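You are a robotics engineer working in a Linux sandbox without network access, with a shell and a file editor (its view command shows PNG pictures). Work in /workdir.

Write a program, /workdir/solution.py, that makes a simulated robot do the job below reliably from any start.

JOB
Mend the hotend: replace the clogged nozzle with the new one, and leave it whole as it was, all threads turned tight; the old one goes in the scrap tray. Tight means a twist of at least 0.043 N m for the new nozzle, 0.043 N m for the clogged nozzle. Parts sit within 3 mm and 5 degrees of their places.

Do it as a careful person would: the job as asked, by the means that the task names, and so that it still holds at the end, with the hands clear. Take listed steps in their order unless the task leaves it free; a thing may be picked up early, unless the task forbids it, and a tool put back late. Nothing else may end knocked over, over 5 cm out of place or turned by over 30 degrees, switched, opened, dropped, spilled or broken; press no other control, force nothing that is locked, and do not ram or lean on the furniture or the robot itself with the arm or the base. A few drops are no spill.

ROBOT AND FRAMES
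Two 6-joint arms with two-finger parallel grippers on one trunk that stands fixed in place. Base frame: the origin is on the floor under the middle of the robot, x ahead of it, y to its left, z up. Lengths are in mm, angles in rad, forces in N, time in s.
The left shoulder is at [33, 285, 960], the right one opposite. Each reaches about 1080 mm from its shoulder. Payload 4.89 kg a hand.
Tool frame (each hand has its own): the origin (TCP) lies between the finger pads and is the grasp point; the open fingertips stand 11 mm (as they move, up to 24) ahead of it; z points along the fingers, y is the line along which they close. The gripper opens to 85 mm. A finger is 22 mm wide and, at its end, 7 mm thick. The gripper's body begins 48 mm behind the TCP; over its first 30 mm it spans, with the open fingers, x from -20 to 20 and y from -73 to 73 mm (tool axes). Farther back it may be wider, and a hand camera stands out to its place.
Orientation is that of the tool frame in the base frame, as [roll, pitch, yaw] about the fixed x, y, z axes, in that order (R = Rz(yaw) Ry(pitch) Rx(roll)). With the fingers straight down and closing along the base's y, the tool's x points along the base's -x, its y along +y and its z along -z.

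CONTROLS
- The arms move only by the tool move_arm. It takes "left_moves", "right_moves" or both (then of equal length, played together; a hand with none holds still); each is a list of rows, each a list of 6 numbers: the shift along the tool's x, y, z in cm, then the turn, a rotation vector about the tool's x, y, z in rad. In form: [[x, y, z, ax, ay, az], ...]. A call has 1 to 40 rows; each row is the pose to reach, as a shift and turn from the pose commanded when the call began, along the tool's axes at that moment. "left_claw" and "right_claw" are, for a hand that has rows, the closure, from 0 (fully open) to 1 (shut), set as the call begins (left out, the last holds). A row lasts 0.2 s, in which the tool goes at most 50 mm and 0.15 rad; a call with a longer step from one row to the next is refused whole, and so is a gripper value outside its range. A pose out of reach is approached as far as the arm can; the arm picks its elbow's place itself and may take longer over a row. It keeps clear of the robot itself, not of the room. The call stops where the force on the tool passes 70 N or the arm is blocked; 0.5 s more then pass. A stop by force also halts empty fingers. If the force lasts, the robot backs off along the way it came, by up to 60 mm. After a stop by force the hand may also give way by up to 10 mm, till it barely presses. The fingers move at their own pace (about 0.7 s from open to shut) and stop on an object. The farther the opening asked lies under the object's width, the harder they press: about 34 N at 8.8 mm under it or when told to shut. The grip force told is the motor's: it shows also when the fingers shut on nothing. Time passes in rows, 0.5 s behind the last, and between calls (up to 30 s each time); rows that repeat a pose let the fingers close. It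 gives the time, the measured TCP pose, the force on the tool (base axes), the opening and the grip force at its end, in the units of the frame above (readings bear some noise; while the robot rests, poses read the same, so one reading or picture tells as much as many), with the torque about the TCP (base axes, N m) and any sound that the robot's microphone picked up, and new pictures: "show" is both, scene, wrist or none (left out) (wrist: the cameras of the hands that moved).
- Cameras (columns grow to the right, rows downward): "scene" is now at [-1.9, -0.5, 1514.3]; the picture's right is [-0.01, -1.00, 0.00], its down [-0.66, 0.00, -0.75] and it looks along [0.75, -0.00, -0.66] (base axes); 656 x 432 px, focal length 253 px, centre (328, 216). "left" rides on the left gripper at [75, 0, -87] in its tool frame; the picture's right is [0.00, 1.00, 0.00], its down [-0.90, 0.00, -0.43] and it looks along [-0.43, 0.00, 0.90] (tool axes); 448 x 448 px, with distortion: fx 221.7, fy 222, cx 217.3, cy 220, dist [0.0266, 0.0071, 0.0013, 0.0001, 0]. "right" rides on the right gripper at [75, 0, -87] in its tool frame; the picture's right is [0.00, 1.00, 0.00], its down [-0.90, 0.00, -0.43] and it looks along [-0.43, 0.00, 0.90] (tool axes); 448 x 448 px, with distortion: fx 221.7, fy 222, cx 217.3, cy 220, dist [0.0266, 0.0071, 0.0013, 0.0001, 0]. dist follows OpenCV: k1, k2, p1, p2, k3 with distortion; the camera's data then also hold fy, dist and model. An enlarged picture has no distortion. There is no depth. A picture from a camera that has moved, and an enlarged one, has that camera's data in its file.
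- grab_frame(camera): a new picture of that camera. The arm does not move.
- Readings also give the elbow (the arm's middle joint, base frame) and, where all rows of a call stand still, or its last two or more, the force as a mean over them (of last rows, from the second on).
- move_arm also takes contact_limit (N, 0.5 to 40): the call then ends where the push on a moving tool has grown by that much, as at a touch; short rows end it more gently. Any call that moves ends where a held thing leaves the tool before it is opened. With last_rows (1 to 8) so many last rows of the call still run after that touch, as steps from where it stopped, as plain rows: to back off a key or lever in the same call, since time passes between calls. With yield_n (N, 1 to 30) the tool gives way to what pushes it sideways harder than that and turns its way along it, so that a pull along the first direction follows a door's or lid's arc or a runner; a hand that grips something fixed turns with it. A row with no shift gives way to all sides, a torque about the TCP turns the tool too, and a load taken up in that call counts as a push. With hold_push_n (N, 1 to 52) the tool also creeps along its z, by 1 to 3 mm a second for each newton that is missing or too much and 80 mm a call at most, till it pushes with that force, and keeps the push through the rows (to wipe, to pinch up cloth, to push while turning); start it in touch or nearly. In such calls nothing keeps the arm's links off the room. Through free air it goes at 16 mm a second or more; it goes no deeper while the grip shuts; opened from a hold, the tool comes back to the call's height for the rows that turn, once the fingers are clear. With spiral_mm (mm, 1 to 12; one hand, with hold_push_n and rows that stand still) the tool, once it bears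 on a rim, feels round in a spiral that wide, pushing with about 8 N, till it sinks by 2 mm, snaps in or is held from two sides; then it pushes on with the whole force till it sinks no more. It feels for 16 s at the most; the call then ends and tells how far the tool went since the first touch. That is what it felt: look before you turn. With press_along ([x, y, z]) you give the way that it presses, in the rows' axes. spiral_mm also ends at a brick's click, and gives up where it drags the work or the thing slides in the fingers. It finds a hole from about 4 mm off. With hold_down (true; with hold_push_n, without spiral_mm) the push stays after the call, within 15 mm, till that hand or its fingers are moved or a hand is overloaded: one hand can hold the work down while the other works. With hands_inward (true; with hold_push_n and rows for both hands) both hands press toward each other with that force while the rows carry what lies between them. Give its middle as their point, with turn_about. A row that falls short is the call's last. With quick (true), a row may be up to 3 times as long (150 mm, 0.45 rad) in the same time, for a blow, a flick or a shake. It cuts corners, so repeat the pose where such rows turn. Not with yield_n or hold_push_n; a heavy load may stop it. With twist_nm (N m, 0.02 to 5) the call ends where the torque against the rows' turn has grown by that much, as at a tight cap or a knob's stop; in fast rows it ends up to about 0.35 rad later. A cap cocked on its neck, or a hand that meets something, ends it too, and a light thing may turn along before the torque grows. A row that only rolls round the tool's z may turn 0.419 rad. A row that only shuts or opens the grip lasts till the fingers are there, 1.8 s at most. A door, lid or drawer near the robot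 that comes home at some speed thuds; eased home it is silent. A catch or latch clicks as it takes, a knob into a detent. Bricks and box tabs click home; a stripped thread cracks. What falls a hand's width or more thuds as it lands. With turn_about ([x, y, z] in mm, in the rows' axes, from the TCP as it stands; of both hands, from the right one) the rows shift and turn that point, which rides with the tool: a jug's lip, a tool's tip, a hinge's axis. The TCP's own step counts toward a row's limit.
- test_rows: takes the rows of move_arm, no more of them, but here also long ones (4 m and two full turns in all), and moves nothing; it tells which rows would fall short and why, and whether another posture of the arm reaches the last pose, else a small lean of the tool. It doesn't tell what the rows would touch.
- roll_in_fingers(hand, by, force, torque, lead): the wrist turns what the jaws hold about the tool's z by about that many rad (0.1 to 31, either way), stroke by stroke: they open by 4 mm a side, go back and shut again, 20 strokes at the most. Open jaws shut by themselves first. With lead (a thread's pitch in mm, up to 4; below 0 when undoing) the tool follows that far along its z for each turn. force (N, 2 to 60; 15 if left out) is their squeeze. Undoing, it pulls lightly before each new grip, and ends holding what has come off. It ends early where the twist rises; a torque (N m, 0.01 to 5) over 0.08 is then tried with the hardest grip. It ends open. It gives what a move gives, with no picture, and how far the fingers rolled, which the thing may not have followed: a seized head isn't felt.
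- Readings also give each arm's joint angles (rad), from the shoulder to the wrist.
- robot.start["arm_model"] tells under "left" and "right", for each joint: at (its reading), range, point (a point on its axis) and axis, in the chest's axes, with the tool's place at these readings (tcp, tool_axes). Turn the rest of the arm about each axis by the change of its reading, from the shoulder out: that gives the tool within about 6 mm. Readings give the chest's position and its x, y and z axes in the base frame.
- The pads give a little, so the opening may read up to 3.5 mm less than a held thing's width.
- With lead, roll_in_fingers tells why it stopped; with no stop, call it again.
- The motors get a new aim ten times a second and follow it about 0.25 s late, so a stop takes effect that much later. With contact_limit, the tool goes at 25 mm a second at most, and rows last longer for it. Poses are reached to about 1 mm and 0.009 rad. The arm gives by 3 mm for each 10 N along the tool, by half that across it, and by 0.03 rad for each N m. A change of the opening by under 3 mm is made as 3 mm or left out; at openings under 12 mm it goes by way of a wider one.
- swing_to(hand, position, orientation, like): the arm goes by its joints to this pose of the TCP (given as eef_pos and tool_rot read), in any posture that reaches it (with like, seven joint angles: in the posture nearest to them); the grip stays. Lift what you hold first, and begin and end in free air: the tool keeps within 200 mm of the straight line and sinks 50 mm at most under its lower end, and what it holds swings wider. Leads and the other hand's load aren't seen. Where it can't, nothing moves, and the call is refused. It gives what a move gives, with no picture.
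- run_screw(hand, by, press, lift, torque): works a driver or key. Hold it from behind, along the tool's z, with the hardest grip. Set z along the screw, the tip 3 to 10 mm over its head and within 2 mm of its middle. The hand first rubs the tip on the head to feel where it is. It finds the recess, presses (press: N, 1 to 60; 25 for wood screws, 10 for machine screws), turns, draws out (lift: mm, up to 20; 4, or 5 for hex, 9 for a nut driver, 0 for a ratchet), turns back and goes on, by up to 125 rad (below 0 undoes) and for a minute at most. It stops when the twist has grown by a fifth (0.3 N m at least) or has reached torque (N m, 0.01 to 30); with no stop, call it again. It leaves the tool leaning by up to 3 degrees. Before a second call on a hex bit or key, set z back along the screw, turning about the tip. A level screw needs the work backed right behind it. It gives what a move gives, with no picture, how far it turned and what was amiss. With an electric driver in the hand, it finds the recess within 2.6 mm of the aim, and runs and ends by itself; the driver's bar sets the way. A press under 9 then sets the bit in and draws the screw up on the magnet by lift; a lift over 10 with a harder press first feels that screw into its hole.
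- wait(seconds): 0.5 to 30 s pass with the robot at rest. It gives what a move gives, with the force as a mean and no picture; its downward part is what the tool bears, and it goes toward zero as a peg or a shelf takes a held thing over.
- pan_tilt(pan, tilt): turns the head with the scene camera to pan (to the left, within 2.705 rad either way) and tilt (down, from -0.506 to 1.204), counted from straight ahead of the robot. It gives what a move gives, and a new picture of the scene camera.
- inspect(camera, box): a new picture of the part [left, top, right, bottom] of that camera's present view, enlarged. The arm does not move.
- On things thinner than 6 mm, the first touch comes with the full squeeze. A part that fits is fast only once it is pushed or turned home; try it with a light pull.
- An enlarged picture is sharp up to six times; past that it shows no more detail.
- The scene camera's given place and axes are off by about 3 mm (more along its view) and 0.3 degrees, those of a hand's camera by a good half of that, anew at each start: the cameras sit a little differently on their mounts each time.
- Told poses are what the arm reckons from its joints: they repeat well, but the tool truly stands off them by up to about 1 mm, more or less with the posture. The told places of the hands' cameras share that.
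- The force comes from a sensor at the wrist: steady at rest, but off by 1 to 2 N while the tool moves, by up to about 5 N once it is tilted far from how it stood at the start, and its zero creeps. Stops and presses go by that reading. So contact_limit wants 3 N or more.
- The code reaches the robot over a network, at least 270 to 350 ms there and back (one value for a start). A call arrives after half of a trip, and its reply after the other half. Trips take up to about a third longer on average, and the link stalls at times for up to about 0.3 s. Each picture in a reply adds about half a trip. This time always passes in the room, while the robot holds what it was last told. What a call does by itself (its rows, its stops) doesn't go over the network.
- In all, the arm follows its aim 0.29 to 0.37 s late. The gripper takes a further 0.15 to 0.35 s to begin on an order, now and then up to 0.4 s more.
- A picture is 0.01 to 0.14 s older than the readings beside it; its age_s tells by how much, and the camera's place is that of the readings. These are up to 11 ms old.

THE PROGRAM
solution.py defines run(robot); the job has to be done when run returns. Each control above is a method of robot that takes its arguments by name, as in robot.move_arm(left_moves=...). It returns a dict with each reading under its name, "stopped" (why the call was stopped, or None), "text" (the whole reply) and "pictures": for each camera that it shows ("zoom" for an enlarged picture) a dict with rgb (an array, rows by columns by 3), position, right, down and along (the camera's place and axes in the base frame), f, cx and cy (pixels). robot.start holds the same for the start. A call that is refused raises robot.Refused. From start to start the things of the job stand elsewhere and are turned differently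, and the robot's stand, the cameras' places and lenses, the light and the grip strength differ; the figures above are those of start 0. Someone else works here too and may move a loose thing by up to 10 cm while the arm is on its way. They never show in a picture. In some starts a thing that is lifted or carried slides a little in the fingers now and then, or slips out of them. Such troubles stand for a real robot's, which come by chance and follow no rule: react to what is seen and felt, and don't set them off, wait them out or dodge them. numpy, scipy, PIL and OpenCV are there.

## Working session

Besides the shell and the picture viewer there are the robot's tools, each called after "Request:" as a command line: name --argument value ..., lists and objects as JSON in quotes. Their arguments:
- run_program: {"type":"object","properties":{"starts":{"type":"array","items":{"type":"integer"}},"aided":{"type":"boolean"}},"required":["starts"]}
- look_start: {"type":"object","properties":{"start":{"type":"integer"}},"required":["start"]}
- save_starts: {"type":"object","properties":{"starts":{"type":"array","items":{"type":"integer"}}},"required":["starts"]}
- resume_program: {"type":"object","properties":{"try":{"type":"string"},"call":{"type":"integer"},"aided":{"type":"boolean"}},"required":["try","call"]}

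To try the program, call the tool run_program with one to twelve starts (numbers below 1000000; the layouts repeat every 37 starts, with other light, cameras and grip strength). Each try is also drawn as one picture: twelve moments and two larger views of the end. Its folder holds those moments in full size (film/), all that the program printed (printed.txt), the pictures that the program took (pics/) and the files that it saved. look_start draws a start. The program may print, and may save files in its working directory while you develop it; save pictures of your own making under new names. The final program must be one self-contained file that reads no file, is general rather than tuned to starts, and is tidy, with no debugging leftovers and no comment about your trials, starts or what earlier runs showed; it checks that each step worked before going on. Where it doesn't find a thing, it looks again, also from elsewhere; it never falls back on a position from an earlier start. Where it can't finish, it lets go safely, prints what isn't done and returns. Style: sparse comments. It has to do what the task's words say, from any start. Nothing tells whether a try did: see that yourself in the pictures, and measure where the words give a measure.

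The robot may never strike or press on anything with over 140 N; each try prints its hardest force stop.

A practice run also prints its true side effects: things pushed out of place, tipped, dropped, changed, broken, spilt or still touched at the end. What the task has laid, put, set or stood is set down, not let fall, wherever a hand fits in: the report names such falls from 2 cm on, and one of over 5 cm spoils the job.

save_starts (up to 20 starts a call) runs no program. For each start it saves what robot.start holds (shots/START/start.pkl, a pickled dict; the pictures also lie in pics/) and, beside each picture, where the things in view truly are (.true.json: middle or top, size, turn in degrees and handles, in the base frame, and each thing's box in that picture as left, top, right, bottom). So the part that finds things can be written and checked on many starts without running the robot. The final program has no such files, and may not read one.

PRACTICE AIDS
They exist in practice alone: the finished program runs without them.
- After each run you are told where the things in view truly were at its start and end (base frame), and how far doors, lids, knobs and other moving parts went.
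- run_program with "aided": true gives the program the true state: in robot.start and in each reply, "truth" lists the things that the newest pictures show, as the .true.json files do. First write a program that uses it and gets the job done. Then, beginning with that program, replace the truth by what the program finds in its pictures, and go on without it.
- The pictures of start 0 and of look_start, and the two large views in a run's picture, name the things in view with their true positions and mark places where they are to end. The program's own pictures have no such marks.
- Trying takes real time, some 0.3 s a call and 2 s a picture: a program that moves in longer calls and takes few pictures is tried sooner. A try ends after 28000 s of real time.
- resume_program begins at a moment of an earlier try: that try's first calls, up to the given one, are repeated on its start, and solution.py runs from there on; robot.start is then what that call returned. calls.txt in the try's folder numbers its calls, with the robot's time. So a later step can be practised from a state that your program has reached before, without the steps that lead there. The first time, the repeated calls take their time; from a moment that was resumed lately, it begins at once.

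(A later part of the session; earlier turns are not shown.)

```bash
cd /workdir; wc -l src/*; cat src/a_base.py src/b_see.py
```

```text
  320 src/a_base.py
  128 src/b_see.py
  174 src/c_things.py
  183 src/d_plan.py
   65 src/dev.py
  657 src/e_job.py
   17 src/faults.py
 1544 total
"""Replace the clogged nozzle of a hotend. Lengths in mm, angles in rad, base frame."""
import itertools
from collections import namedtuple
from operator import itemgetter

import cv2
import numpy as np
from scipy.ndimage import map_coordinates
from scipy.spatial.transform import Rotation

X, Y, UP = np.eye(3)
DEG = np.pi / 180
WIDEST = 85.3
first, second = itemgetter(0), itemgetter(1)


class Trouble(Exception):
    """A step did not work out; it may be tried again after a new look."""


# ---------------------------------------------------------------- geometry

def unit(v):
    return np.asarray(v, float) / np.linalg.norm(v)


def heading(angle):
    return np.array([np.cos(angle), np.sin(angle), 0.0])


def bearing(v):
    return np.arctan2(v[1], v[0])


def turn(axis, angle):
    x, y, z = unit(axis)
    k = np.array([[0, -z, y], [z, 0, -x], [-y, x, 0]])
    return np.eye(3) + np.sin(angle) * k + (1 - np.cos(angle)) * k @ k


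def angle_between(a, b):
    return np.arccos(np.clip(((a * b).sum() - 1) / 2, -1, 1))


def pointing(way=0.0, tilt=0.0, roll=0.0):
    """Tool axes: fingers down, tipped by tilt toward the heading way, camera trailing if not rolled."""
    return turn(UP, way) @ turn(Y, -tilt) @ np.diag([-1.0, 1.0, -1.0]) @ turn(UP, roll)


def box(x, y, z):
    return np.array(list(itertools.product(x, y, z)), float)


def lattice(x, y):
    return box(x, y, [0]).reshape(len(x), len(y), 3)


def prism(half_x, half_y, z, corner=0.0):
    outline = [(sx * (half_x - a), sy * (half_y - b)) for sx in (-1, 1) for sy in (-1, 1)
               for a, b in ((corner, 0), (0, corner))]
    return np.array([(x, y, h) for x, y in outline for h in z], float)


def lathe(*rings, n=20):
    """Corner points of a solid of revolution about z, from (z, radius) pairs."""
    a = np.arange(n) * 2 * np.pi / n
    return np.vstack([np.column_stack([r * np.cos(a), r * np.sin(a), np.full(n, z)]) for z, r in rings])


class Pose:
    def __init__(self, p, R):
        self.p, self.R = np.array(p, float), np.array(R, float)

    def __matmul__(self, other):
        if isinstance(other, Pose):
            return Pose(self.p + self.R @ other.p, self.R @ other.R)
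        return np.asarray(other, float) @ self.R.T + self.p

    def __add__(self, shift):
        return Pose(self.p + shift, self.R)

    def __sub__(self, shift):
        return Pose(self.p - shift, self.R)

    def inverse(self):
        return Pose(-self.R.T @ self.p, self.R.T)

    def apart(self, other):
        return np.linalg.norm(self.p - other.p), angle_between(self.R, other.R)

    def steps(self, goal, length, angle):
        """Even steps from here to the goal, no longer than length and angle."""
        spin = Rotation.from_matrix(self.R.T @ goal.R).as_rotvec()
        n = int(max(np.divide(self.apart(goal), (length, angle)))) + 1
        return [Pose(self.p + (goal.p - self.p) * k / n, self.R @ Rotation.from_rotvec(spin * k / n).as_matrix())
                for k in range(1, n + 1)]


class Boxes:
    """Oriented boxes, made from pairs of a pose and the (low, high) limits along its axes."""

    def __init__(self, *groups):
        poses = [pose for pose, limits in groups for _ in limits]
        limits = np.array([one for _, limits in groups for one in limits], float).reshape(-1, 3, 2)
        self.axes = np.array([pose.R for pose in poses]).reshape(-1, 3, 3)
        self.middle = np.array([pose @ one.mean(1) for pose, one in zip(poses, limits)]).reshape(-1, 3)
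        self.half = (limits[..., 1] - limits[..., 0]) / 2

    def __add__(self, other):
        both = Boxes()
        for name in ('axes', 'middle', 'half'):
            setattr(both, name, np.concatenate([getattr(self, name), getattr(other, name)]))
        return both

    def __getitem__(self, chosen):
        some = Boxes()
        some.axes, some.middle, some.half = self.axes[chosen], self.middle[chosen], self.half[chosen]
        return some

    def tops(self):
        return self.middle[:, 2] + (abs(self.axes[:, 2]) * self.half).sum(1)

    def distances(self, point):
        local = np.einsum('ni,nij->nj', point - self.middle, self.axes)
        return np.linalg.norm(np.maximum(abs(local) - self.half, 0), axis=1)

    def gaps(self, pose, limits):
        """By how much each of these boxes at least clears each of the boxes given in the pose's frame."""
        limits = np.array(limits, float)
        own = np.swapaxes(pose.R.T @ self.axes, 1, 2)
        ways = np.concatenate([own * 0 + np.eye(3), own, np.cross(np.eye(3)[:, None], own[:, None]).reshape(-1, 9, 3)], 1)
        ways /= np.linalg.norm(ways, axis=2, keepdims=True) + 1e-7
        apart = abs(ways @ (pose.inverse() @ self.middle)[..., None] - ways @ limits.mean(2).T)
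        extent = abs(ways @ np.swapaxes(own, 1, 2)) @ self.half[..., None] + abs(ways) @ np.ptp(limits, axis=2).T / 2
        return np.where(extent > 1e-3, apart - extent, -np.inf).max(1)

    def hide(self, eye, points):
        """Which of the points are hidden from the eye."""
        hidden = np.zeros(len(points), bool)
        for axes, middle, half in zip(self.axes, self.middle, self.half):
            way = (points - eye) @ axes
            cuts = (np.array([[-half], [half]]) - (eye - middle) @ axes) / np.where(abs(way) < 1e-9, 1e-9, way)
            enter, leave = cuts.min(0).max(1), cuts.max(0).min(1)
            hidden |= (enter < leave) & (enter < 1) & (leave > 0)
        return hidden


# ---------------------------------------------------------------- the robot

def fingertip(opening):
    """How far the fingertips stand ahead of the TCP."""
    return np.interp(opening, [13, 27, 43, 60, 75, WIDEST], [24, 23.5, 22.1, 19.2, 15, 11])


def hand_limits(opening):
    """The hand as boxes in the tool frame; the first four are the fingers' ends."""
    h, t = opening / 2, fingertip(opening)
    bulge = np.interp(opening, [0, WIDEST], [65, 76])
    one_side = [((-11, 11), (h, h + 7), (t - 38, t)),
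                ((-9, 9), (h + 7, h + 13), (t - 45, t - 5)),
                ((-15, 15), (h, h + 28), (t - 60, t - 41)),
                ((-21, 21), (h, (h + 28 + bulge) / 2), (-50, t - 51)),
                ((-22, 22), (0, bulge), (-95, -47))]
    sides = [(x, y if s > 0 else (-y[1], -y[0]), z) for x, y, z in one_side for s in (1, -1)]
    return sides + [((-41, 41), (-45, 45), (-200, -76)), ((38, 105), (-18, 18), (-128, -77)),
                    ((-55, 55), (-55, 55), (-290, -200))]


class Linkage:
    """Closed-form kinematics of one arm, elbow up."""

    def __init__(self, start, side):
        model = start['arm_model'][side]
        point, tcp = np.array(model['point'], float), np.array(model['tcp'], float)
        across, z = unit(model['axis'][1]), np.array(model['tool_axes'], float)[2]
        self.sign = 1.0 if side == 'left' else -1.0
        self.base = point[0] + start['chest position']
        self.upper, self.fore = (np.linalg.norm(np.cross(point[b] - point[a], across)) for a, b in ((1, 3), (3, 4)))
        self.offset = (point[6] - point[0]) @ across
        self.hand = (tcp - point[5]) @ z
        self.wrist = np.linalg.norm(tcp - z * self.hand - point[5])
        self.limits = np.delete(np.array(model['range'], float), 2, axis=0)

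    def joints(self, pose, spare=0.12):
        """Joint angles for a tool pose, or None where a joint has less than spare left."""
        x, z = pose.R[:, 0], pose.R[:, 2]
        w = pose.p - self.hand * z - self.base
        if np.hypot(w[0], w[1]) < 250:
            return None
        head = bearing(w) - np.arcsin(self.offset / np.hypot(w[0], w[1]))
        out, across = heading(head), heading(head + np.pi / 2)
        if abs(z @ across) > 0.95:
            return None
        link = unit(np.cross(z, across))
        end = w - self.wrist * link
        r, h = end @ out, end[2]
        c = (r * r + h * h - self.upper ** 2 - self.fore ** 2) / (2 * self.upper * self.fore)
        if abs(c) > 1:
            return None
        elbow = np.arccos(c)
        lift = np.arctan2(r, h) - np.arctan2(self.fore * np.sin(elbow), self.upper + self.fore * c)
        q = np.array([-self.sign * head, lift, elbow, lift + elbow + np.arctan2(link[2], link @ out),
                      np.pi / 2 + self.sign * np.arcsin(z @ across),
                      np.arctan2(self.sign * np.cross(link, x) @ z, -link @ x)])
        return q if np.all(q > self.limits[:, 0] + spare) and np.all(q < self.limits[:, 1] - spare) else None

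    def pose(self, q):
        out, across = heading(-self.sign * q[0]), heading(-self.sign * q[0] + np.pi / 2)
        upper, fore, link = (out * np.sin(a) + UP * np.cos(a)
                             for a in (q[1], q[1] + q[2], q[1] + q[2] - q[3] + np.pi / 2))
        z = np.cross(across, link) * np.sin(q[4]) - self.sign * across * np.cos(q[4])
        x = turn(z, -self.sign * q[5]) @ -link
        p = self.base + self.upper * upper + self.fore * fore + self.offset * across + self.wrist * link + self.hand * z
        return Pose(p, np.column_stack([x, np.cross(z, x), z]))


class Lens:
    def __init__(self, place, f, centre, size):
        self.place, self.f, self.centre, self.size = place, f, np.array(centre, float), np.array(size)

    @staticmethod
    def data(picture):
        place = Pose(picture['position'], np.column_stack([picture[k] for k in ('right', 'down', 'along')]))
        return place, picture['f'], (picture['cx'], picture['cy']), picture['rgb'].shape[1::-1]

    def project(self, points):
        c = (np.asarray(points, float) - self.place.p) @ self.place.R
        return c[..., :2] / np.maximum(c[..., 2:], 1.0) * self.f + self.centre

    def ground(self, pixels, z):
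        """Where the rays of these pixels meet the level z."""
        d = (np.asarray(pixels, float) - self.centre) / self.f
        rays = d @ self.place.R[:, :2].T + self.place.R[:, 2]
        return self.place.p + rays * (z - self.place.p[2]) / np.minimum(rays[..., 2:], -1e-3)

    def scale(self, point):
        """Pixels to the mm at a point."""
        return self.f / max((point - self.place.p) @ self.place.R[:, 2], 1.0)

    def window(self, point, radius):
        """The box, shaped like the picture, that shows a ball round the point."""
        half = self.size / self.size.min() * np.clip(radius * self.scale(point), self.size.min() / 12, self.size.min() / 2)
        middle = np.clip(self.project(point), half, self.size - half)
        return [int(round(v)) for v in (*(middle - half), *(middle + half))]


class Hand:
    def __init__(self, robot, side):
        self.robot, self.side = robot, side
        self.linkage = Linkage(robot.start, side)
        self.read(robot.start)
        place, *self.optics = Lens.data(robot.start['pictures'][side])
        self.mount = self.pose.inverse() @ place
        self.mount_error = np.zeros(3)
        self.load = None

    def read(self, reply):
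        side = self.side
        self.pose = Pose(reply[side + '_eef_pos'], Rotation.from_euler('xyz', reply[side + '_tool_rot']).as_matrix())
        self.q = np.delete(reply[side + '_joint angles'], 2)
        self.opening = reply[side + '_opening']
        self.squeeze = reply[side + '_grasp_force']
        self.torque = np.array(reply[side + '_torque'])
        self.stopped, self.text = reply['stopped'] or '', reply['text']

    def follow(self, poses, opening=None, **options):
        """Pass through the poses, one a row. Tells why the arm stopped early, if it did."""
        if opening is not None:
            options[self.side + '_claw'] = float(np.clip(1 - opening / WIDEST, 0, 1))
        for i in range(0, len(poses), 40):
            steps = [self.pose.inverse() @ pose for pose in poses[i:i + 40]]
            options[self.side + '_moves'] = [[*map(float, s.p / 10), *map(float, Rotation.from_matrix(s.R).as_rotvec())]
                                             for s in steps]
            self.read(self.robot.move_arm(**options))
            if self.stopped:
                break
        return self.stopped

    def line(self, goal, step=20.0, **options):
        return self.follow(self.pose.steps(goal, step, 0.1), **options)

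    def settle(self, goal):
        for _ in range(2):
            distance, angle = self.pose.apart(goal)
            if distance < 0.9 and angle < 0.012:
                break
            self.follow(self.pose.steps(goal, 4, 0.03) + [goal], contact_limit=8)

    def touch(self, shift, limit=3.0, step=1.5):
        """Move slowly until something is felt. Tells whether it was."""
        return 'force' in self.line(self.pose + shift, step=step, contact_limit=limit)

    def grip(self, opening):
        self.follow([self.pose] * 3, opening=opening)
        return self.opening

    def holds(self):
        return self.opening > 2.5 and self.squeeze > 1

    def roll(self, **options):
        """Turn what the fingers hold until something ends it. Tells what did."""
        for _ in range(3):
            self.read(self.robot.roll_in_fingers(hand=self.side, **options))
            if self.stopped:
                break
        return self.stopped

    def limits(self, opening=None):
        return hand_limits(opening or self.opening) + ([self.load.limits] if self.load else [])

    def boxes(self):
        """The gripper, without its camera and the wrist."""
        return Boxes((self.pose, hand_limits(self.opening)[:11]))

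    def picture(self, point, radius):
        window = Lens(self.pose @ self.mount, *self.optics).window(point, radius)
        view = View(self.robot.inspect(camera=self.side, box=window)['pictures']['zoom'])
        view.place = view.place + self.pose.R @ self.mount_error
        view.screens = self.boxes()
        return view
# ---------------------------------------------------------------- pictures

def ramp(value, low, high):
    return np.clip((value - low) / (high - low), 0, 1)


def sample(image, pixels, outside=0.0):
    return map_coordinates(image, np.moveaxis(pixels, -1, 0)[::-1], order=1, cval=outside)


class View(Lens):
    """A picture, sorted into colours."""

    def __init__(self, picture):
        super().__init__(*Lens.data(picture))
        self.screens = Boxes()
        rgb = cv2.GaussianBlur(picture['rgb'].astype(np.float32), (0, 0), 0.8)
        self.planes = np.moveaxis(rgb + 10, -1, 0).copy()
        u, v = np.log(self.planes[::2] / self.planes[1])
        greenish = (abs(u + v + 0.37) < 0.12) & (abs(v - u + 0.22) < 0.25) & (rgb[..., 1] > 60)
        cast = np.median(np.append((v - u + 0.17)[greenish], np.zeros(3000))) / 2
        u, v = u + cast, v - cast
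        red, teal = ramp(u + v, 0.3, 0.7), ramp(v - u, 0.0, 0.14) * ramp(-u, 0.1, 0.2)
        brass = ramp(-v, 0.42, 0.65) * (1 - red)
        light = self.planes.max(0)
        around = cv2.morphologyEx(light, cv2.MORPH_CLOSE, self.square(18))
        dark = ramp(around / light, 1.35, 1.8) * ramp(-light, -75, -55) * (1 - red)
        table = ramp(-u - v, 0.17, 0.27) * ramp(v - u, -0.5, -0.38) * (1 - teal) * ramp(rgb[..., 1], 25, 35)
        self.masks = dict(red=red, teal=teal, brass=brass, dark=dark, table=table, orange=brass * ramp(u, 0.3, 0.5),
                          steel=(1 - table) * (1 - teal) * (1 - brass) * ramp(-u - v, -0.9, -0.7))

    def square(self, width):
        """A kernel that covers about that width on the table."""
        side = 2 * int(np.clip(width / 2 * self.scale(self.ground(self.size / 2, TABLE_HEIGHT)), 1, 70)) + 1
        return np.ones((side, side), np.uint8)

    def shows(self, points):
        pixels = self.project(points)
        inside = np.all((pixels > 2) & (pixels < self.size - 3), axis=-1)
        return inside & ((points - self.place.p) @ self.place.R[:, 2] > 20) & ~self.screens.hide(self.place.p, points)

    def colour(self, name, points):
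        """How much the points have that colour; NaN for those out of sight."""
        flat = points.reshape(-1, 3)
        return np.where(self.shows(flat), sample(self.masks[name], self.project(flat)), np.nan).reshape(points.shape[:-1])

    def blobs(self, name):
        """Middle and area of each patch of a colour, both with and without its thin parts."""
        mask = (self.masks[name] > 0.5).astype(np.uint8)
        for patches in (mask, cv2.morphologyEx(mask, cv2.MORPH_OPEN, self.square(4.5))):
            _, _, stats, middles = cv2.connectedComponentsWithStats(patches)
            yield from zip(middles[1:], stats[1:, cv2.CC_STAT_AREA])

    def bare(self, points):
        """Which of the points lie in front of the open table top."""
        _, labels, stats, _ = cv2.connectedComponentsWithStats(cv2.erode((self.masks['table'] > 0.5).astype(np.uint8), None))
        large = (stats[:, cv2.CC_STAT_AREA] > labels.size / 200) & (np.arange(len(stats)) > 0)
        return sample(cv2.dilate(large[labels].astype(np.float32), None), self.project(points)) > 0.5

    def outline(self, corners, count):
        """Points round the silhouette of a convex solid, and the outward normals there in the picture."""
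        pixels = self.project(corners)
        ring = cv2.convexHull(pixels.astype(np.float32), returnPoints=False)[:, 0]
        after = np.roll(ring, -1)
        side = pixels[after] - pixels[ring]
        length = np.hypot(*side.T) + 1e-9
        normals = side[:, ::-1] * [1, -1] / length[:, None]
        ends = np.cumsum(length)
        along = (np.arange(count) + 0.5) / count * ends[-1]
        i = np.searchsorted(ends, along)
        rest = ((ends[i] - along) / length[i])[:, None]
        return corners[ring[i]] * rest + corners[after[i]] * (1 - rest), normals[i], (pixels[ring], normals)

    def edges(self, model, pose, span):
        """For points of the model's outline: the point, the nearest edge within span, its normal and strength."""
        scale = self.scale(pose.p)
        offsets = np.linspace(-1, 1, 21) * max(span * scale, 3.0)
        outlines = [self.outline(pose @ corners, 60) for corners, _ in model]
        found = []
        for k, ((points, normals, _), (_, name)) in enumerate(zip(outlines, model)):
            pixels, keep = self.project(points), self.shows(points)
            for _, _, (ring, outward) in outlines[:k] + outlines[k + 1:]:
                keep &= ((pixels[:, None] - ring) * outward).sum(-1).max(1) > 0.3 * scale
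            probes = pixels[:, None] + normals[:, None] * offsets[:, None]
            gap = normals[:, None] * max(offsets[1] - offsets[0], 1.2)
            if name:
                drop = sample(self.masks[name], probes - gap) - sample(self.masks[name], probes + gap)
            else:
                inner, outer = (np.array([sample(plane, probes + g) for plane in self.planes]) for g in (-gap, gap))
                drop = np.linalg.norm(inner - outer, axis=0)
                drop = drop / (drop + 0.15 * inner.mean((0, 2))[:, None] + 1)
            best = np.argmax(drop * (1 - 0.4 * (offsets / offsets[-1]) ** 2), axis=1)
            near = np.maximum(drop, 1e-3) ** 3 * (abs(np.arange(21) - best[:, None]) <= 3)
            shift = near @ offsets / near.sum(1)
            strength = ramp(drop[np.arange(len(best)), best], 0.1, 0.35)
            found.append(np.column_stack([pose.inverse() @ points, pixels + normals * shift[:, None], normals, strength])[keep])
        return np.split(np.vstack(found), [3, 5, 7], axis=1)


def fit(views, model, place, start, spread, span=4.0):
    """Move a model, a list of convex solids with their colours, until its outline lies on edges.

    place turns the parameters into a pose; spread is how far each may be from start.
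    Gives the parameters and the share of the outline in sight that has found its edge.
    """
    start, spread = np.array(start, float), np.array(spread, float)
    x = start.copy()
    for span in np.geomspace(span, 0.7, 6):
        matches = [view.edges(model, place(x), span) for view in views]
        strength = np.concatenate([m[3][:, 0] for m in matches])
        if len(strength) < 12:
            return start, 0.0
        grain = np.concatenate([np.full(len(m[0]), 0.2 + 0.7 / view.scale(place(x).p)) for view, m in zip(views, matches)])

        def misfit(x):
            pose = place(x)
            return np.concatenate([((view.project(pose @ local) - edge) * normal).sum(1) / view.scale(pose.p)
                                   for view, (local, edge, normal, _) in zip(views, matches)])

        for _ in range(3):
            error = misfit(x)
            slopes = np.column_stack([(misfit(x + d) - error) * 1e3 for d in np.diag(spread) * 1e-3])
            weight = strength / (1 + (error / np.maximum(grain, span / 3)) ** 2) / grain ** 2 / 4
            x -= spread * np.linalg.solve(slopes.T * weight @ slopes + np.eye(len(x)),
                                          slopes.T * weight @ error + (x - start) / spread)
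    return x, float(np.mean(strength * (abs(misfit(x)) < 1.5 * grain)))
```

```bash
cd /workdir; cat src/c_things.py src/d_plan.py
```

```text
# ---------------------------------------------------------------- the things

TABLE_HEIGHT = 740.0
PLATE_TOP, BLOCK_TOP, SOCK_SEAT = 5.0, 70.0, 71.25
COLLAR_RADIUS, COLLAR_HALF, TUBE_END, TIP_END = 6.5, 4.3, 26.5, -11.1
TRAY_FLOOR, TRAY_RIM = 4.0, 22.0

# The sock's frame: its middle, y along its longer side, z toward its closed top.
SOCK_SIZE = np.array([23.0, 27.0, 20.5])
SOCK = [(np.vstack([prism(11.5, 13.5, (-10.25, 9.25), 1.7), prism(10.5, 12.5, (10.25,), 1)]), 'orange')]
SOCK_HOLE = [(lathe((10.25, 3.7)), None)]
SOCK_LIMITS = [np.outer(SOCK_SIZE / 2, (-1, 1))]
SOCK_RESTS = [np.eye(3), *[turn(Y, -np.pi / 2) @ turn(UP, k * np.pi / 2) for k in range(4)], turn(Y, np.pi)]

# The hotend's frame: on the table under the nozzle, x toward the wire.
STAND = [(prism(33, 41, (0, PLATE_TOP), 3), 'teal')]
DRESSED = STAND + [(SOCK[0][0] + UP * SOCK_SEAT, 'orange')]
COLUMN = [(lathe((29, 10.3), (57, 10.3)), 'red'), (prism(9, 11, (59, BLOCK_TOP)), None)]
HOTEND_LIMITS = [((-33, 33), (-41, 41), (0, PLATE_TOP)), ((-16, 16), (-15, 15), (0, 27)), ((-11, 11), (-20, 20), (0, 27)),
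                 ((-14, 14), (-18, 18), (0, 27)), ((-11, 11), (-11, 11), (27, BLOCK_TOP)),
                 ((9, 23), (-2, 2), (0, BLOCK_TOP - 3))]
SEATED_LIMITS = [((-6.5, 6.5), (-6.5, 6.5), (BLOCK_TOP, 90))]

# A nozzle's frame: the middle of the knurled collar, z toward the tube.
COLLAR, TIP = lathe((-COLLAR_HALF, 6.35), (COLLAR_HALF, 6.35)), lathe((-COLLAR_HALF, 3.2), (-7.3, 3.2), (TIP_END, 0.6))
THREAD, TUBE = lathe((COLLAR_HALF, 2.7), (12.6, 2.7)), lathe((12.6, 1.95), (TUBE_END, 1.95))
NOZZLES = dict(new=[(COLLAR, 'red'), (TIP, 'brass'), (THREAD, 'brass'), (TUBE, None)],
               clogged=[(COLLAR, 'dark'), (TIP, 'dark'), (THREAD, 'dark'), (TUBE, None)])
NOZZLE_LIMITS = (-6.5, 6.5), (-6.5, 6.5), (TIP_END, TUBE_END)

# The tray's frame: on the table under its middle, x along its longer side.
TRAY = [(prism(55, 42.5, (TRAY_RIM - 3, TRAY_RIM), 6), 'steel')]
TRAY_LIMITS = [((-55, 55), (-43, 43), (0, TRAY_FLOOR))] + [
    (x, y, (0, TRAY_RIM)) for x, y in (((-57, -49), (-44, 44)), ((49, 57), (-44, 44)), ((-57, 57), (-44, -37)), ((-57, 57), (37, 44)))]


def pads(opening):
    """The inner parts of the finger pads, with their rounded ends."""
    tip, arc = fingertip(opening), np.linspace(0, np.pi / 2, 6)
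    side = [(s * (6 + 5 * np.cos(a)), tip - 5 + 5 * np.sin(a)) for s in (-1, 1) for a in arc] + [(-11, tip - 36), (11, tip - 36)]
    return [(np.array([(x, s * (opening / 2 + y), z) for x, z in side for y in (0.3, 20)]), None) for s in (1, -1)]


def upright(x):
    return Pose(x[:3], turn(UP, x[3]))


def lying(x):
    """A nozzle's pose from its place, the heading of its tube and its pitch; y is level."""
    return Pose(x[:3], turn(UP, x[3]) @ turn(Y, np.pi / 2 - x[4]))


def nudged(pose):
    """Poses round a given one, by a shift and a turn about the base's axes."""
    return lambda x: Pose(pose.p + x[:3], Rotation.from_rotvec(x[3:]).as_matrix() @ pose.R)


def refine(views, model, pose, shift, spin, span=4.0):
    """Fit a model near a pose; shift and spin tell how far off it may be, along and about the base's axes."""
    spread = np.maximum([*np.broadcast_to(shift, 3), *np.broadcast_to(spin, 3)], 1e-4)
    x, share = fit(views, model, nudged(pose), np.zeros(6), spread, span)
    return nudged(pose)(x), share


def mean_colour(view, name, points, unseen):
    return np.nan_to_num(view.colour(name, points), nan=unseen).mean(-1)


def spun(points, angles):
    return np.array([points @ turn(UP, angle).T for angle in angles])


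def find_hotend(view):
    """An orange sock over a teal stand."""
    stand = np.array([(x, y, PLATE_TOP) for x in (-26, -10) for y in (-30, 30)] + [(-26, 0, PLATE_TOP)])
    around = np.array([heading(a) * 75 for a in np.arange(12) * np.pi / 6])
    best = None, 0.8
    for middle, area in view.blobs('orange'):
        foot = view.ground(middle, TABLE_HEIGHT + SOCK_SEAT) * [1, 1, 0] + UP * TABLE_HEIGHT
        if 300 < area / view.scale(foot) ** 2 < 1600:
            score = mean_colour(view, 'teal', foot + stand, 0) + min(mean_colour(view, 'table', foot + around, 0), 0.4)
            best = max(best, (Pose(foot, np.eye(3)), score), key=lambda pair: pair[1])
    return best[0]


def find_tray(views, middle, reach):
    """The place of the tray within reach of middle, a point on the table, or None."""
    cell = 3.0
    ticks = np.arange(-reach - 75, reach + 76, cell)
    grid = middle + UP * (TRAY_RIM - 4) + lattice(ticks, ticks)
    seen = np.array([view.colour('steel', grid) for view in views])
    steel = (np.nansum(seen - 0.5, 0) / np.maximum(np.isfinite(seen).sum(0), 1)).astype(np.float32)
    patch = lattice(*[np.arange(-75, 76, cell)] * 2)
    best = None, 0.6
    for angle in np.arange(0, np.pi, 5 * DEG):
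        outside = (abs(patch @ turn(UP, angle)) - [55, 42.5, np.inf]).max(-1)
        inner, ring = outside < -2, (outside > 3) & (outside < 14)
        score = cv2.matchTemplate(steel, (inner / inner.sum() - ring / ring.sum()).astype(np.float32), cv2.TM_CCORR)
        i, j = np.unravel_index(score.argmax(), score.shape)
        if score[i, j] > best[1]:
            best = upright([*(middle + [i * cell - reach, j * cell - reach, 0]), angle]), score[i, j]
    return best[0] and refine(views, TRAY, best[0], (3, 3, 0), (0, 0, 0.06), 5)[0]


def nozzle_candidates(view, kind, table):
    """Patches that look like a lying nozzle, as pairs of a score and a pose."""
    colour, metal = (name for _, name in NOZZLES[kind][:2])
    angles = np.arange(0, 2 * np.pi, 10 * DEG)
    collar, beside, thread, tip, tube = (spun(points, angles) for points in (
        box((-3, 0, 3), (-4.5, 0, 4.5), [0]), np.vstack([box((-3, 3), (-11, 11), [0]), box((-9, 9), (-7, 7), [0])]),
        box((7, 9, 11), (-1, 1), [0]), box((-6.5, -8), [0], [0]), box((15, 19, 23), [0], [0])))
    found = []
    for middle, area in view.blobs(colour):
        point = view.ground(middle, table + COLLAR_RADIUS)
        if not 35 < area / view.scale(point) ** 2 < 330:
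            continue
        points = point + box((-2, 0, 2), (-2, 0, 2), [0])[:, None, None]
        score = (mean_colour(view, colour, points + collar, 0.3) - mean_colour(view, colour, points + beside, 0.3)
                 + 0.5 * mean_colour(view, metal, points + thread, 0.3) + 0.3 * mean_colour(view, 'steel', points + tube, 0.3)
                 + 0.3 * mean_colour(view, metal, points + tip, 0.3))
        i, j = np.unravel_index(score.argmax(), score.shape)
        found.append((score[i, j], lying([*points[i, 0, 0], angles[j], 0])))
    return [pair for pair in found if pair[0] > 1.0]


def fit_nozzle(view, kind, guess, floor):
    """The pose of a nozzle near the guess, lying either way round or standing on an end, and how well it fits."""
    way, fits = bearing(guess.R[:, 2]), []
    for height, angles, spread in ((COLLAR_RADIUS, (way, 0), (0.3, 0.06)), (COLLAR_RADIUS, (way + np.pi, 0), (0.3, 0.06)),
                                   (TUBE_END, (0, -1.56), (1e-4, 1e-4)), (8, (0, 1.56), (1e-4, 1e-4))):
        point = view.ground(view.project(guess.p), floor + height)
        x, share = fit([view], NOZZLES[kind], lying, [*point, *angles], [5, 5, 0.7, *spread])
        fits.append((lying(x), share))
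    return max(fits, key=second)


def stands(nozzle):
    return abs(nozzle.R[2, 2]) > 0.5


def resting_sock(rest):
    """The pose of the sock that rests on the origin with these axes."""
    return Pose(UP * (abs(rest[2]) @ SOCK_SIZE) / 2, rest)


def fit_sock(views, point, floor):
    """How well the sock's outline fits near a point, on whichever side it rests, and that pose."""
    fits = []
    for rest, yaw in itertools.product(map(resting_sock, SOCK_RESTS[:3]), np.arange(4) * np.pi / 4):
        x, share = fit(views, SOCK, lambda x: upright(x) @ rest, [*point[:2], floor, yaw], [5, 5, 0.5, 0.5], 5)
        fits.append((share, upright(x) @ rest))
    share, pose = max(fits, key=first)
    return (share, pose) if share > 0.75 else refine(views, SOCK, pose, 2, 0.15)[::-1]


def sock_candidates(view, floor):
    """Orange patches of the sock's size and shape, as pairs of how well it fits and its pose."""
    points = []
    for middle, area in view.blobs('orange'):
        point = view.ground(middle, floor + 11)
        if 300 < area / view.scale(point) ** 2 < 1400 and all(np.linalg.norm(point - other) > 4 for other in points):
            points.append(point)
    return [pair for pair in (fit_sock([view], point, floor) for point in points) if pair[0] > 0.45]


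def hole_seen(view, sock):
    """How clearly a picture shows a hole in a plain face where this pose has the sock's top."""
    if unit(view.place.p - sock.p) @ sock.R[:, 2] < 0.2:
        return 0.0
    sock, share = refine([view], SOCK_HOLE, sock, 1, 0, 1.5)
    face = np.log(sample(view.planes[0], view.project(sock @ lathe((10.25, 5.5), (10.25, 7))), 1))
    return share - np.ptp(np.percentile(face, (10, 90)))


# ---------------------------------------------------------------- planning

Load = namedtuple('Load', 'name pose limits rests release')
Load.__doc__ = """A held thing: its pose and box in the tool frame, the tool poses that set it down on the origin,
and the opening that frees it."""

Pinch = namedtuple('Pinch', 'place yaw shift opening tilt roll')
Pinch.__doc__ = """A way to take a lying nozzle: where along it, turned by how much from square across it,
with the pads how far off centre and how wide apart, the hand leaning about their line of closing."""

# Leaning by 45 degrees, a quarter turn of the hand stands the nozzle on its tube.
FOR_INSERTION = [Pinch(0, 0, 0, opening, 45 * DEG, np.pi) for opening in (27, 21)]
BY_COLLAR = [(0, 0, 0, 27), (0, 0, 0, 20), (0, 0, -6, 20), (0, 0, 6, 20)]
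BY_TUBE = [(20, 0, 0, 18), (20, 0, 6, 12)]
BY_ENDS = [((TIP_END + TUBE_END) / 2, 90, shift, 46) for shift in (0, -6, 6)]
ASLANT = [(0, yaw, shift, opening) for yaw in (25, -25, 45, -45) for shift, opening in ((-5, 26), (0, 32))]
FOR_CARRYING = [Pinch(place, yaw * DEG, shift, opening, tilt * DEG, roll)
                for place, yaw, shift, opening in BY_COLLAR + BY_TUBE + BY_ENDS + ASLANT
                for tilt in (0, 15, -15, 30, -30, 45, -45, 55, -55) for roll in (0, np.pi)]


def pinch_pose(pinch, nozzle, floor):
    """The tool pose for a pinch, the pads 1 mm over the floor; None if they would not catch the right part."""
    middle, way = nozzle @ (UP * pinch.place), bearing(nozzle.R[:, 2]) + pinch.yaw
    R, tip = pointing(way, pinch.tilt, pinch.roll), fingertip(0)
    tool = Pose([*middle[:2], floor + 1 + 11 * abs(R[2, 0]) + tip * abs(R[2, 2])], R)

    def between_pads(tool, points):
        local = tool.inverse() @ points
        return (abs(local[:, 0]) < 11) & (local[:, 2] < tip)

    run = np.arange(-45, 45, 0.25)
    caught = run[between_pads(tool, middle + run[:, None] * heading(way))]
    if len(caught) == 0 or np.ptp(caught) < 2 * abs(pinch.shift) + 7:
        return None
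    tool = tool + heading(way) * (pinch.shift - caught.mean())
    if pinch.opening < 19 and between_pads(tool, nozzle @ box(np.arange(-7, 8), [0], [COLLAR_HALF + 2])).any():
        return None
    return tool


def bounds(points):
    return np.column_stack([points.min(0), points.max(0)])


def nozzle_load(kind, held, release, rests=()):
    """A held nozzle. With no rests given, it is set down by a leaning hand so that it tips onto its side."""
    rests, ends = list(rests), np.vstack([held @ np.vstack([COLLAR, TIP, TUBE]), box((-11, 11), [0], [fingertip(0)])])
    for tilt, roll in itertools.product(() if rests else (50, 40, 30, 15), (np.pi, 0)):
        R = pointing(0, tilt * DEG, roll)
        rests.append(Pose([*-R[:2] @ (held @ (UP * 8)), -(ends @ R[2]).min()], R))
    return Load(kind, held, bounds(held @ box(*NOZZLE_LIMITS)), rests, release)


def sock_grips(sock):
    """Ways to take a resting sock, as a tool pose, the width taken and the pose to set it down with.

    Those come first that set it down the nearest to upright, by a quarter turn of a leaning hand if need be.
    """
    grips = []
    for axis in (1, 0, 2):
        if abs(sock.R[2, axis]) > 0.5:
            continue
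        for (tilt, roll, depth), side in itertools.product(
                ((0, 0, 16), (55, np.pi, 24.5), (45, np.pi, 24.5), (35, 0, 24.5), (20, 0, 20), (20, np.pi, 20)), (-1, 1)):
            R = pointing(bearing(sock.R[:, axis]) + side * np.pi / 2, tilt * DEG, roll)
            tool = Pose(sock.p - R[:, 2] * depth, R)
            rests = [resting_sock(rest) @ sock.inverse() @ tool for rest in SOCK_RESTS]
            k = next(k for k, rest in enumerate(rests) if rest.R[2, 2] < -0.5)
            grips.append((-round(SOCK_RESTS[k][2, 2]), tool, SOCK_SIZE[axis], rests[k]))
    return [grip[1:] for grip in sorted(grips, key=first)]


def clearance(obstacles, pose, limits, floor=-np.inf):
    """The least gap of a hand to the obstacles; its fingers and load may reach down to the floor."""
    near = obstacles[obstacles.distances(pose @ [0, 0, -110]) < 250]
    gaps = near.gaps(pose, limits)
    gaps[np.ix_(near.tops() < floor + 0.5, [0, 1, 2, 3, *range(13, len(limits))])] = np.inf
    return gaps.min(initial=60)


def workable(hand, obstacles, pose, opening, floor, margin, rise=40):
    """Whether the hand can come straight down to the pose."""
    return (all(hand.linkage.joints(pose + UP * z) is not None for z in (0, rise))
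            and all(clearance(obstacles, pose + UP * z, hand.limits(opening), floor) > margin for z in (0, rise / 2, rise)))


def route(hand, obstacles, goal, opening=None):
    """Rows that take the hand to the goal, rising and drawing back as far as the obstacles call for; or None."""
    linkage, start, end = hand.linkage, hand.pose, hand.linkage.joints(goal, 0.05)
    if end is None:
        return None
    limits = hand.limits(max(opening or 0, hand.opening))
    at_start, at_goal = (min(clearance(obstacles, pose, limits), 25) for pose in (start, goal))
    direct = [start] + [linkage.pose(hand.q + (end - hand.q) * s) for s in np.linspace(0, 1, 17)[1:-1]] + [goal]
    for height, back in sorted(itertools.product((0, 110, 150, 200, 270), (0, 70, 150)), key=sum):
        keys = [pose + UP * max(TABLE_HEIGHT + height - pose.p[2], 0) - heading(bearing(pose.p - linkage.base)) * back
                for pose in direct]
        fine = [pose for a, b in zip([start] + keys, keys + [goal]) for pose in a.steps(b, 6, 0.02)]
        rows, q = [start], hand.q
        for pose in fine:
            gone, left = np.dot(pose.apart(start), (1, 100)), np.dot(pose.apart(goal), (1, 100))
            if max(np.divide(pose.apart(rows[-1]), (np.clip(min(gone, left) / 2, 8, 36), 0.1))) < 1:
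                continue
            q, before = linkage.joints(pose, 0.0), q
            wanted = min(20, 0.8 * at_start - 1 + gone / 8, 0.8 * at_goal - 1 + left / 8)
            if q is None or abs(q - before).max() > 0.6 or clearance(obstacles, pose, limits) < wanted:
                break
            rows.append(pose)
        else:
            return rows[1:] + [goal, goal]
    return None


class Bench:
    """What is known of the table top."""

    def __init__(self, hotend):
        self.hotend, self.sock, self.tray = hotend, hotend + UP * SOCK_SEAT, None
        self.seated = True
        self.clutter = Boxes()
        self.cells, self.room = np.empty((0, 3)), np.empty(0)

    @property
    def level(self):
        return self.hotend.p[2]

    @property
    def seat(self):
        return self.hotend + UP * SOCK_SEAT

    def things(self, without=''):
        groups = dict(hotend=(self.hotend, HOTEND_LIMITS), sock=(self.sock, SOCK_LIMITS), tray=(self.tray, TRAY_LIMITS),
                      nozzle=(self.seated and self.hotend, SEATED_LIMITS))
        return Boxes(*[group for name, group in groups.items() if group[0] and name not in without])

    def obstacles(self, without='', clear_of=()):
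        """Everything on the table, and the table; low clutter at the points clear_of is the thing to be taken."""
        clutter = self.clutter
        for point in clear_of:
            clutter = clutter[(clutter.distances(point) > 14) | (clutter.tops() > self.level + 50)]
        table = Boxes((Pose(self.hotend.p, np.eye(3)), [((-300, 600), (-900, 500), (-60, 0))]))
        return self.things(without) + clutter + table

    def in_tray(self, point):
        return bool(self.tray) and all(abs((self.tray.inverse() @ point)[:2]) < (52, 40))

    def floor(self, point):
        """The height of what a thing at that point lies on."""
        things = self.things('sock nozzle')
        low = things[things.tops() < self.level + 8]
        return low.tops()[low.distances([*point[:2], self.level + 1]) < 3].max(initial=self.level)

    def carve(self, views):
        """Map the room on the table, and box in whatever else hides the table top from all the views."""
        cell, heights = 7.0, np.array([4, 9, 15, 22, 30, 38, 47, 58, 72, 90, 120, 170, 300])
        grid = self.hotend.p + lattice(np.arange(-330, 400, cell), np.arange(-305, 330, cell))
        _, labels = cv2.connectedComponents(np.any([view.bare(grid) for view in views], axis=0).astype(np.uint8))
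        bare = labels == np.bincount(labels.ravel(), minlength=2)[1:].argmax() + 1
        shown = np.any([np.isfinite(view.colour('table', grid)) for view in views], axis=0)
        things = self.things()
        known = np.array([things.distances(point + UP).min() < 10 for point in grid[~bare]])
        taken = shown & ~bare & cv2.erode(np.maximum.accumulate(bare, 0).astype(np.uint8), None, iterations=2).astype(bool)
        taken[~bare] &= ~known
        edge = taken & (cv2.distanceTransform(taken.astype(np.uint8), cv2.DIST_L1, 3) < 4)
        above = grid[edge][:, None] + heights[:, None] * UP
        clear = np.any([view.bare(above) for view in views], axis=0) | (heights == heights[-1])
        self.clutter = Boxes(*[(Pose(point, np.eye(3)), [((-5, 5), (-5, 5), (0, height))])
                               for point, height in zip(grid[edge], heights[clear.argmax(1)])])
        room = cv2.distanceTransform(np.pad(bare, 1).astype(np.uint8), cv2.DIST_L2, 5)[1:-1, 1:-1] * cell
        self.cells, self.room = grid[::3, ::3].reshape(-1, 3), room[::3, ::3].ravel()

    def spots(self, near, shun=()):
        """Free places on the table, the better first: roomy, near a point and far from the points to shun."""
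        things = self.things()
        cells, room = self.cells[self.room > 30], self.room[self.room > 30]
        room = np.minimum(room, [things.distances(cell + UP).min() for cell in cells])
        cost = np.linalg.norm(cells - near, axis=1) - 4 * np.minimum(room, 70)
        for point in shun:
            cost += 3 * np.maximum(130 - np.linalg.norm(cells - point, axis=1), 0)
        return [cells[i] for i in np.argsort(cost) if room[i] > 30][:12]
```

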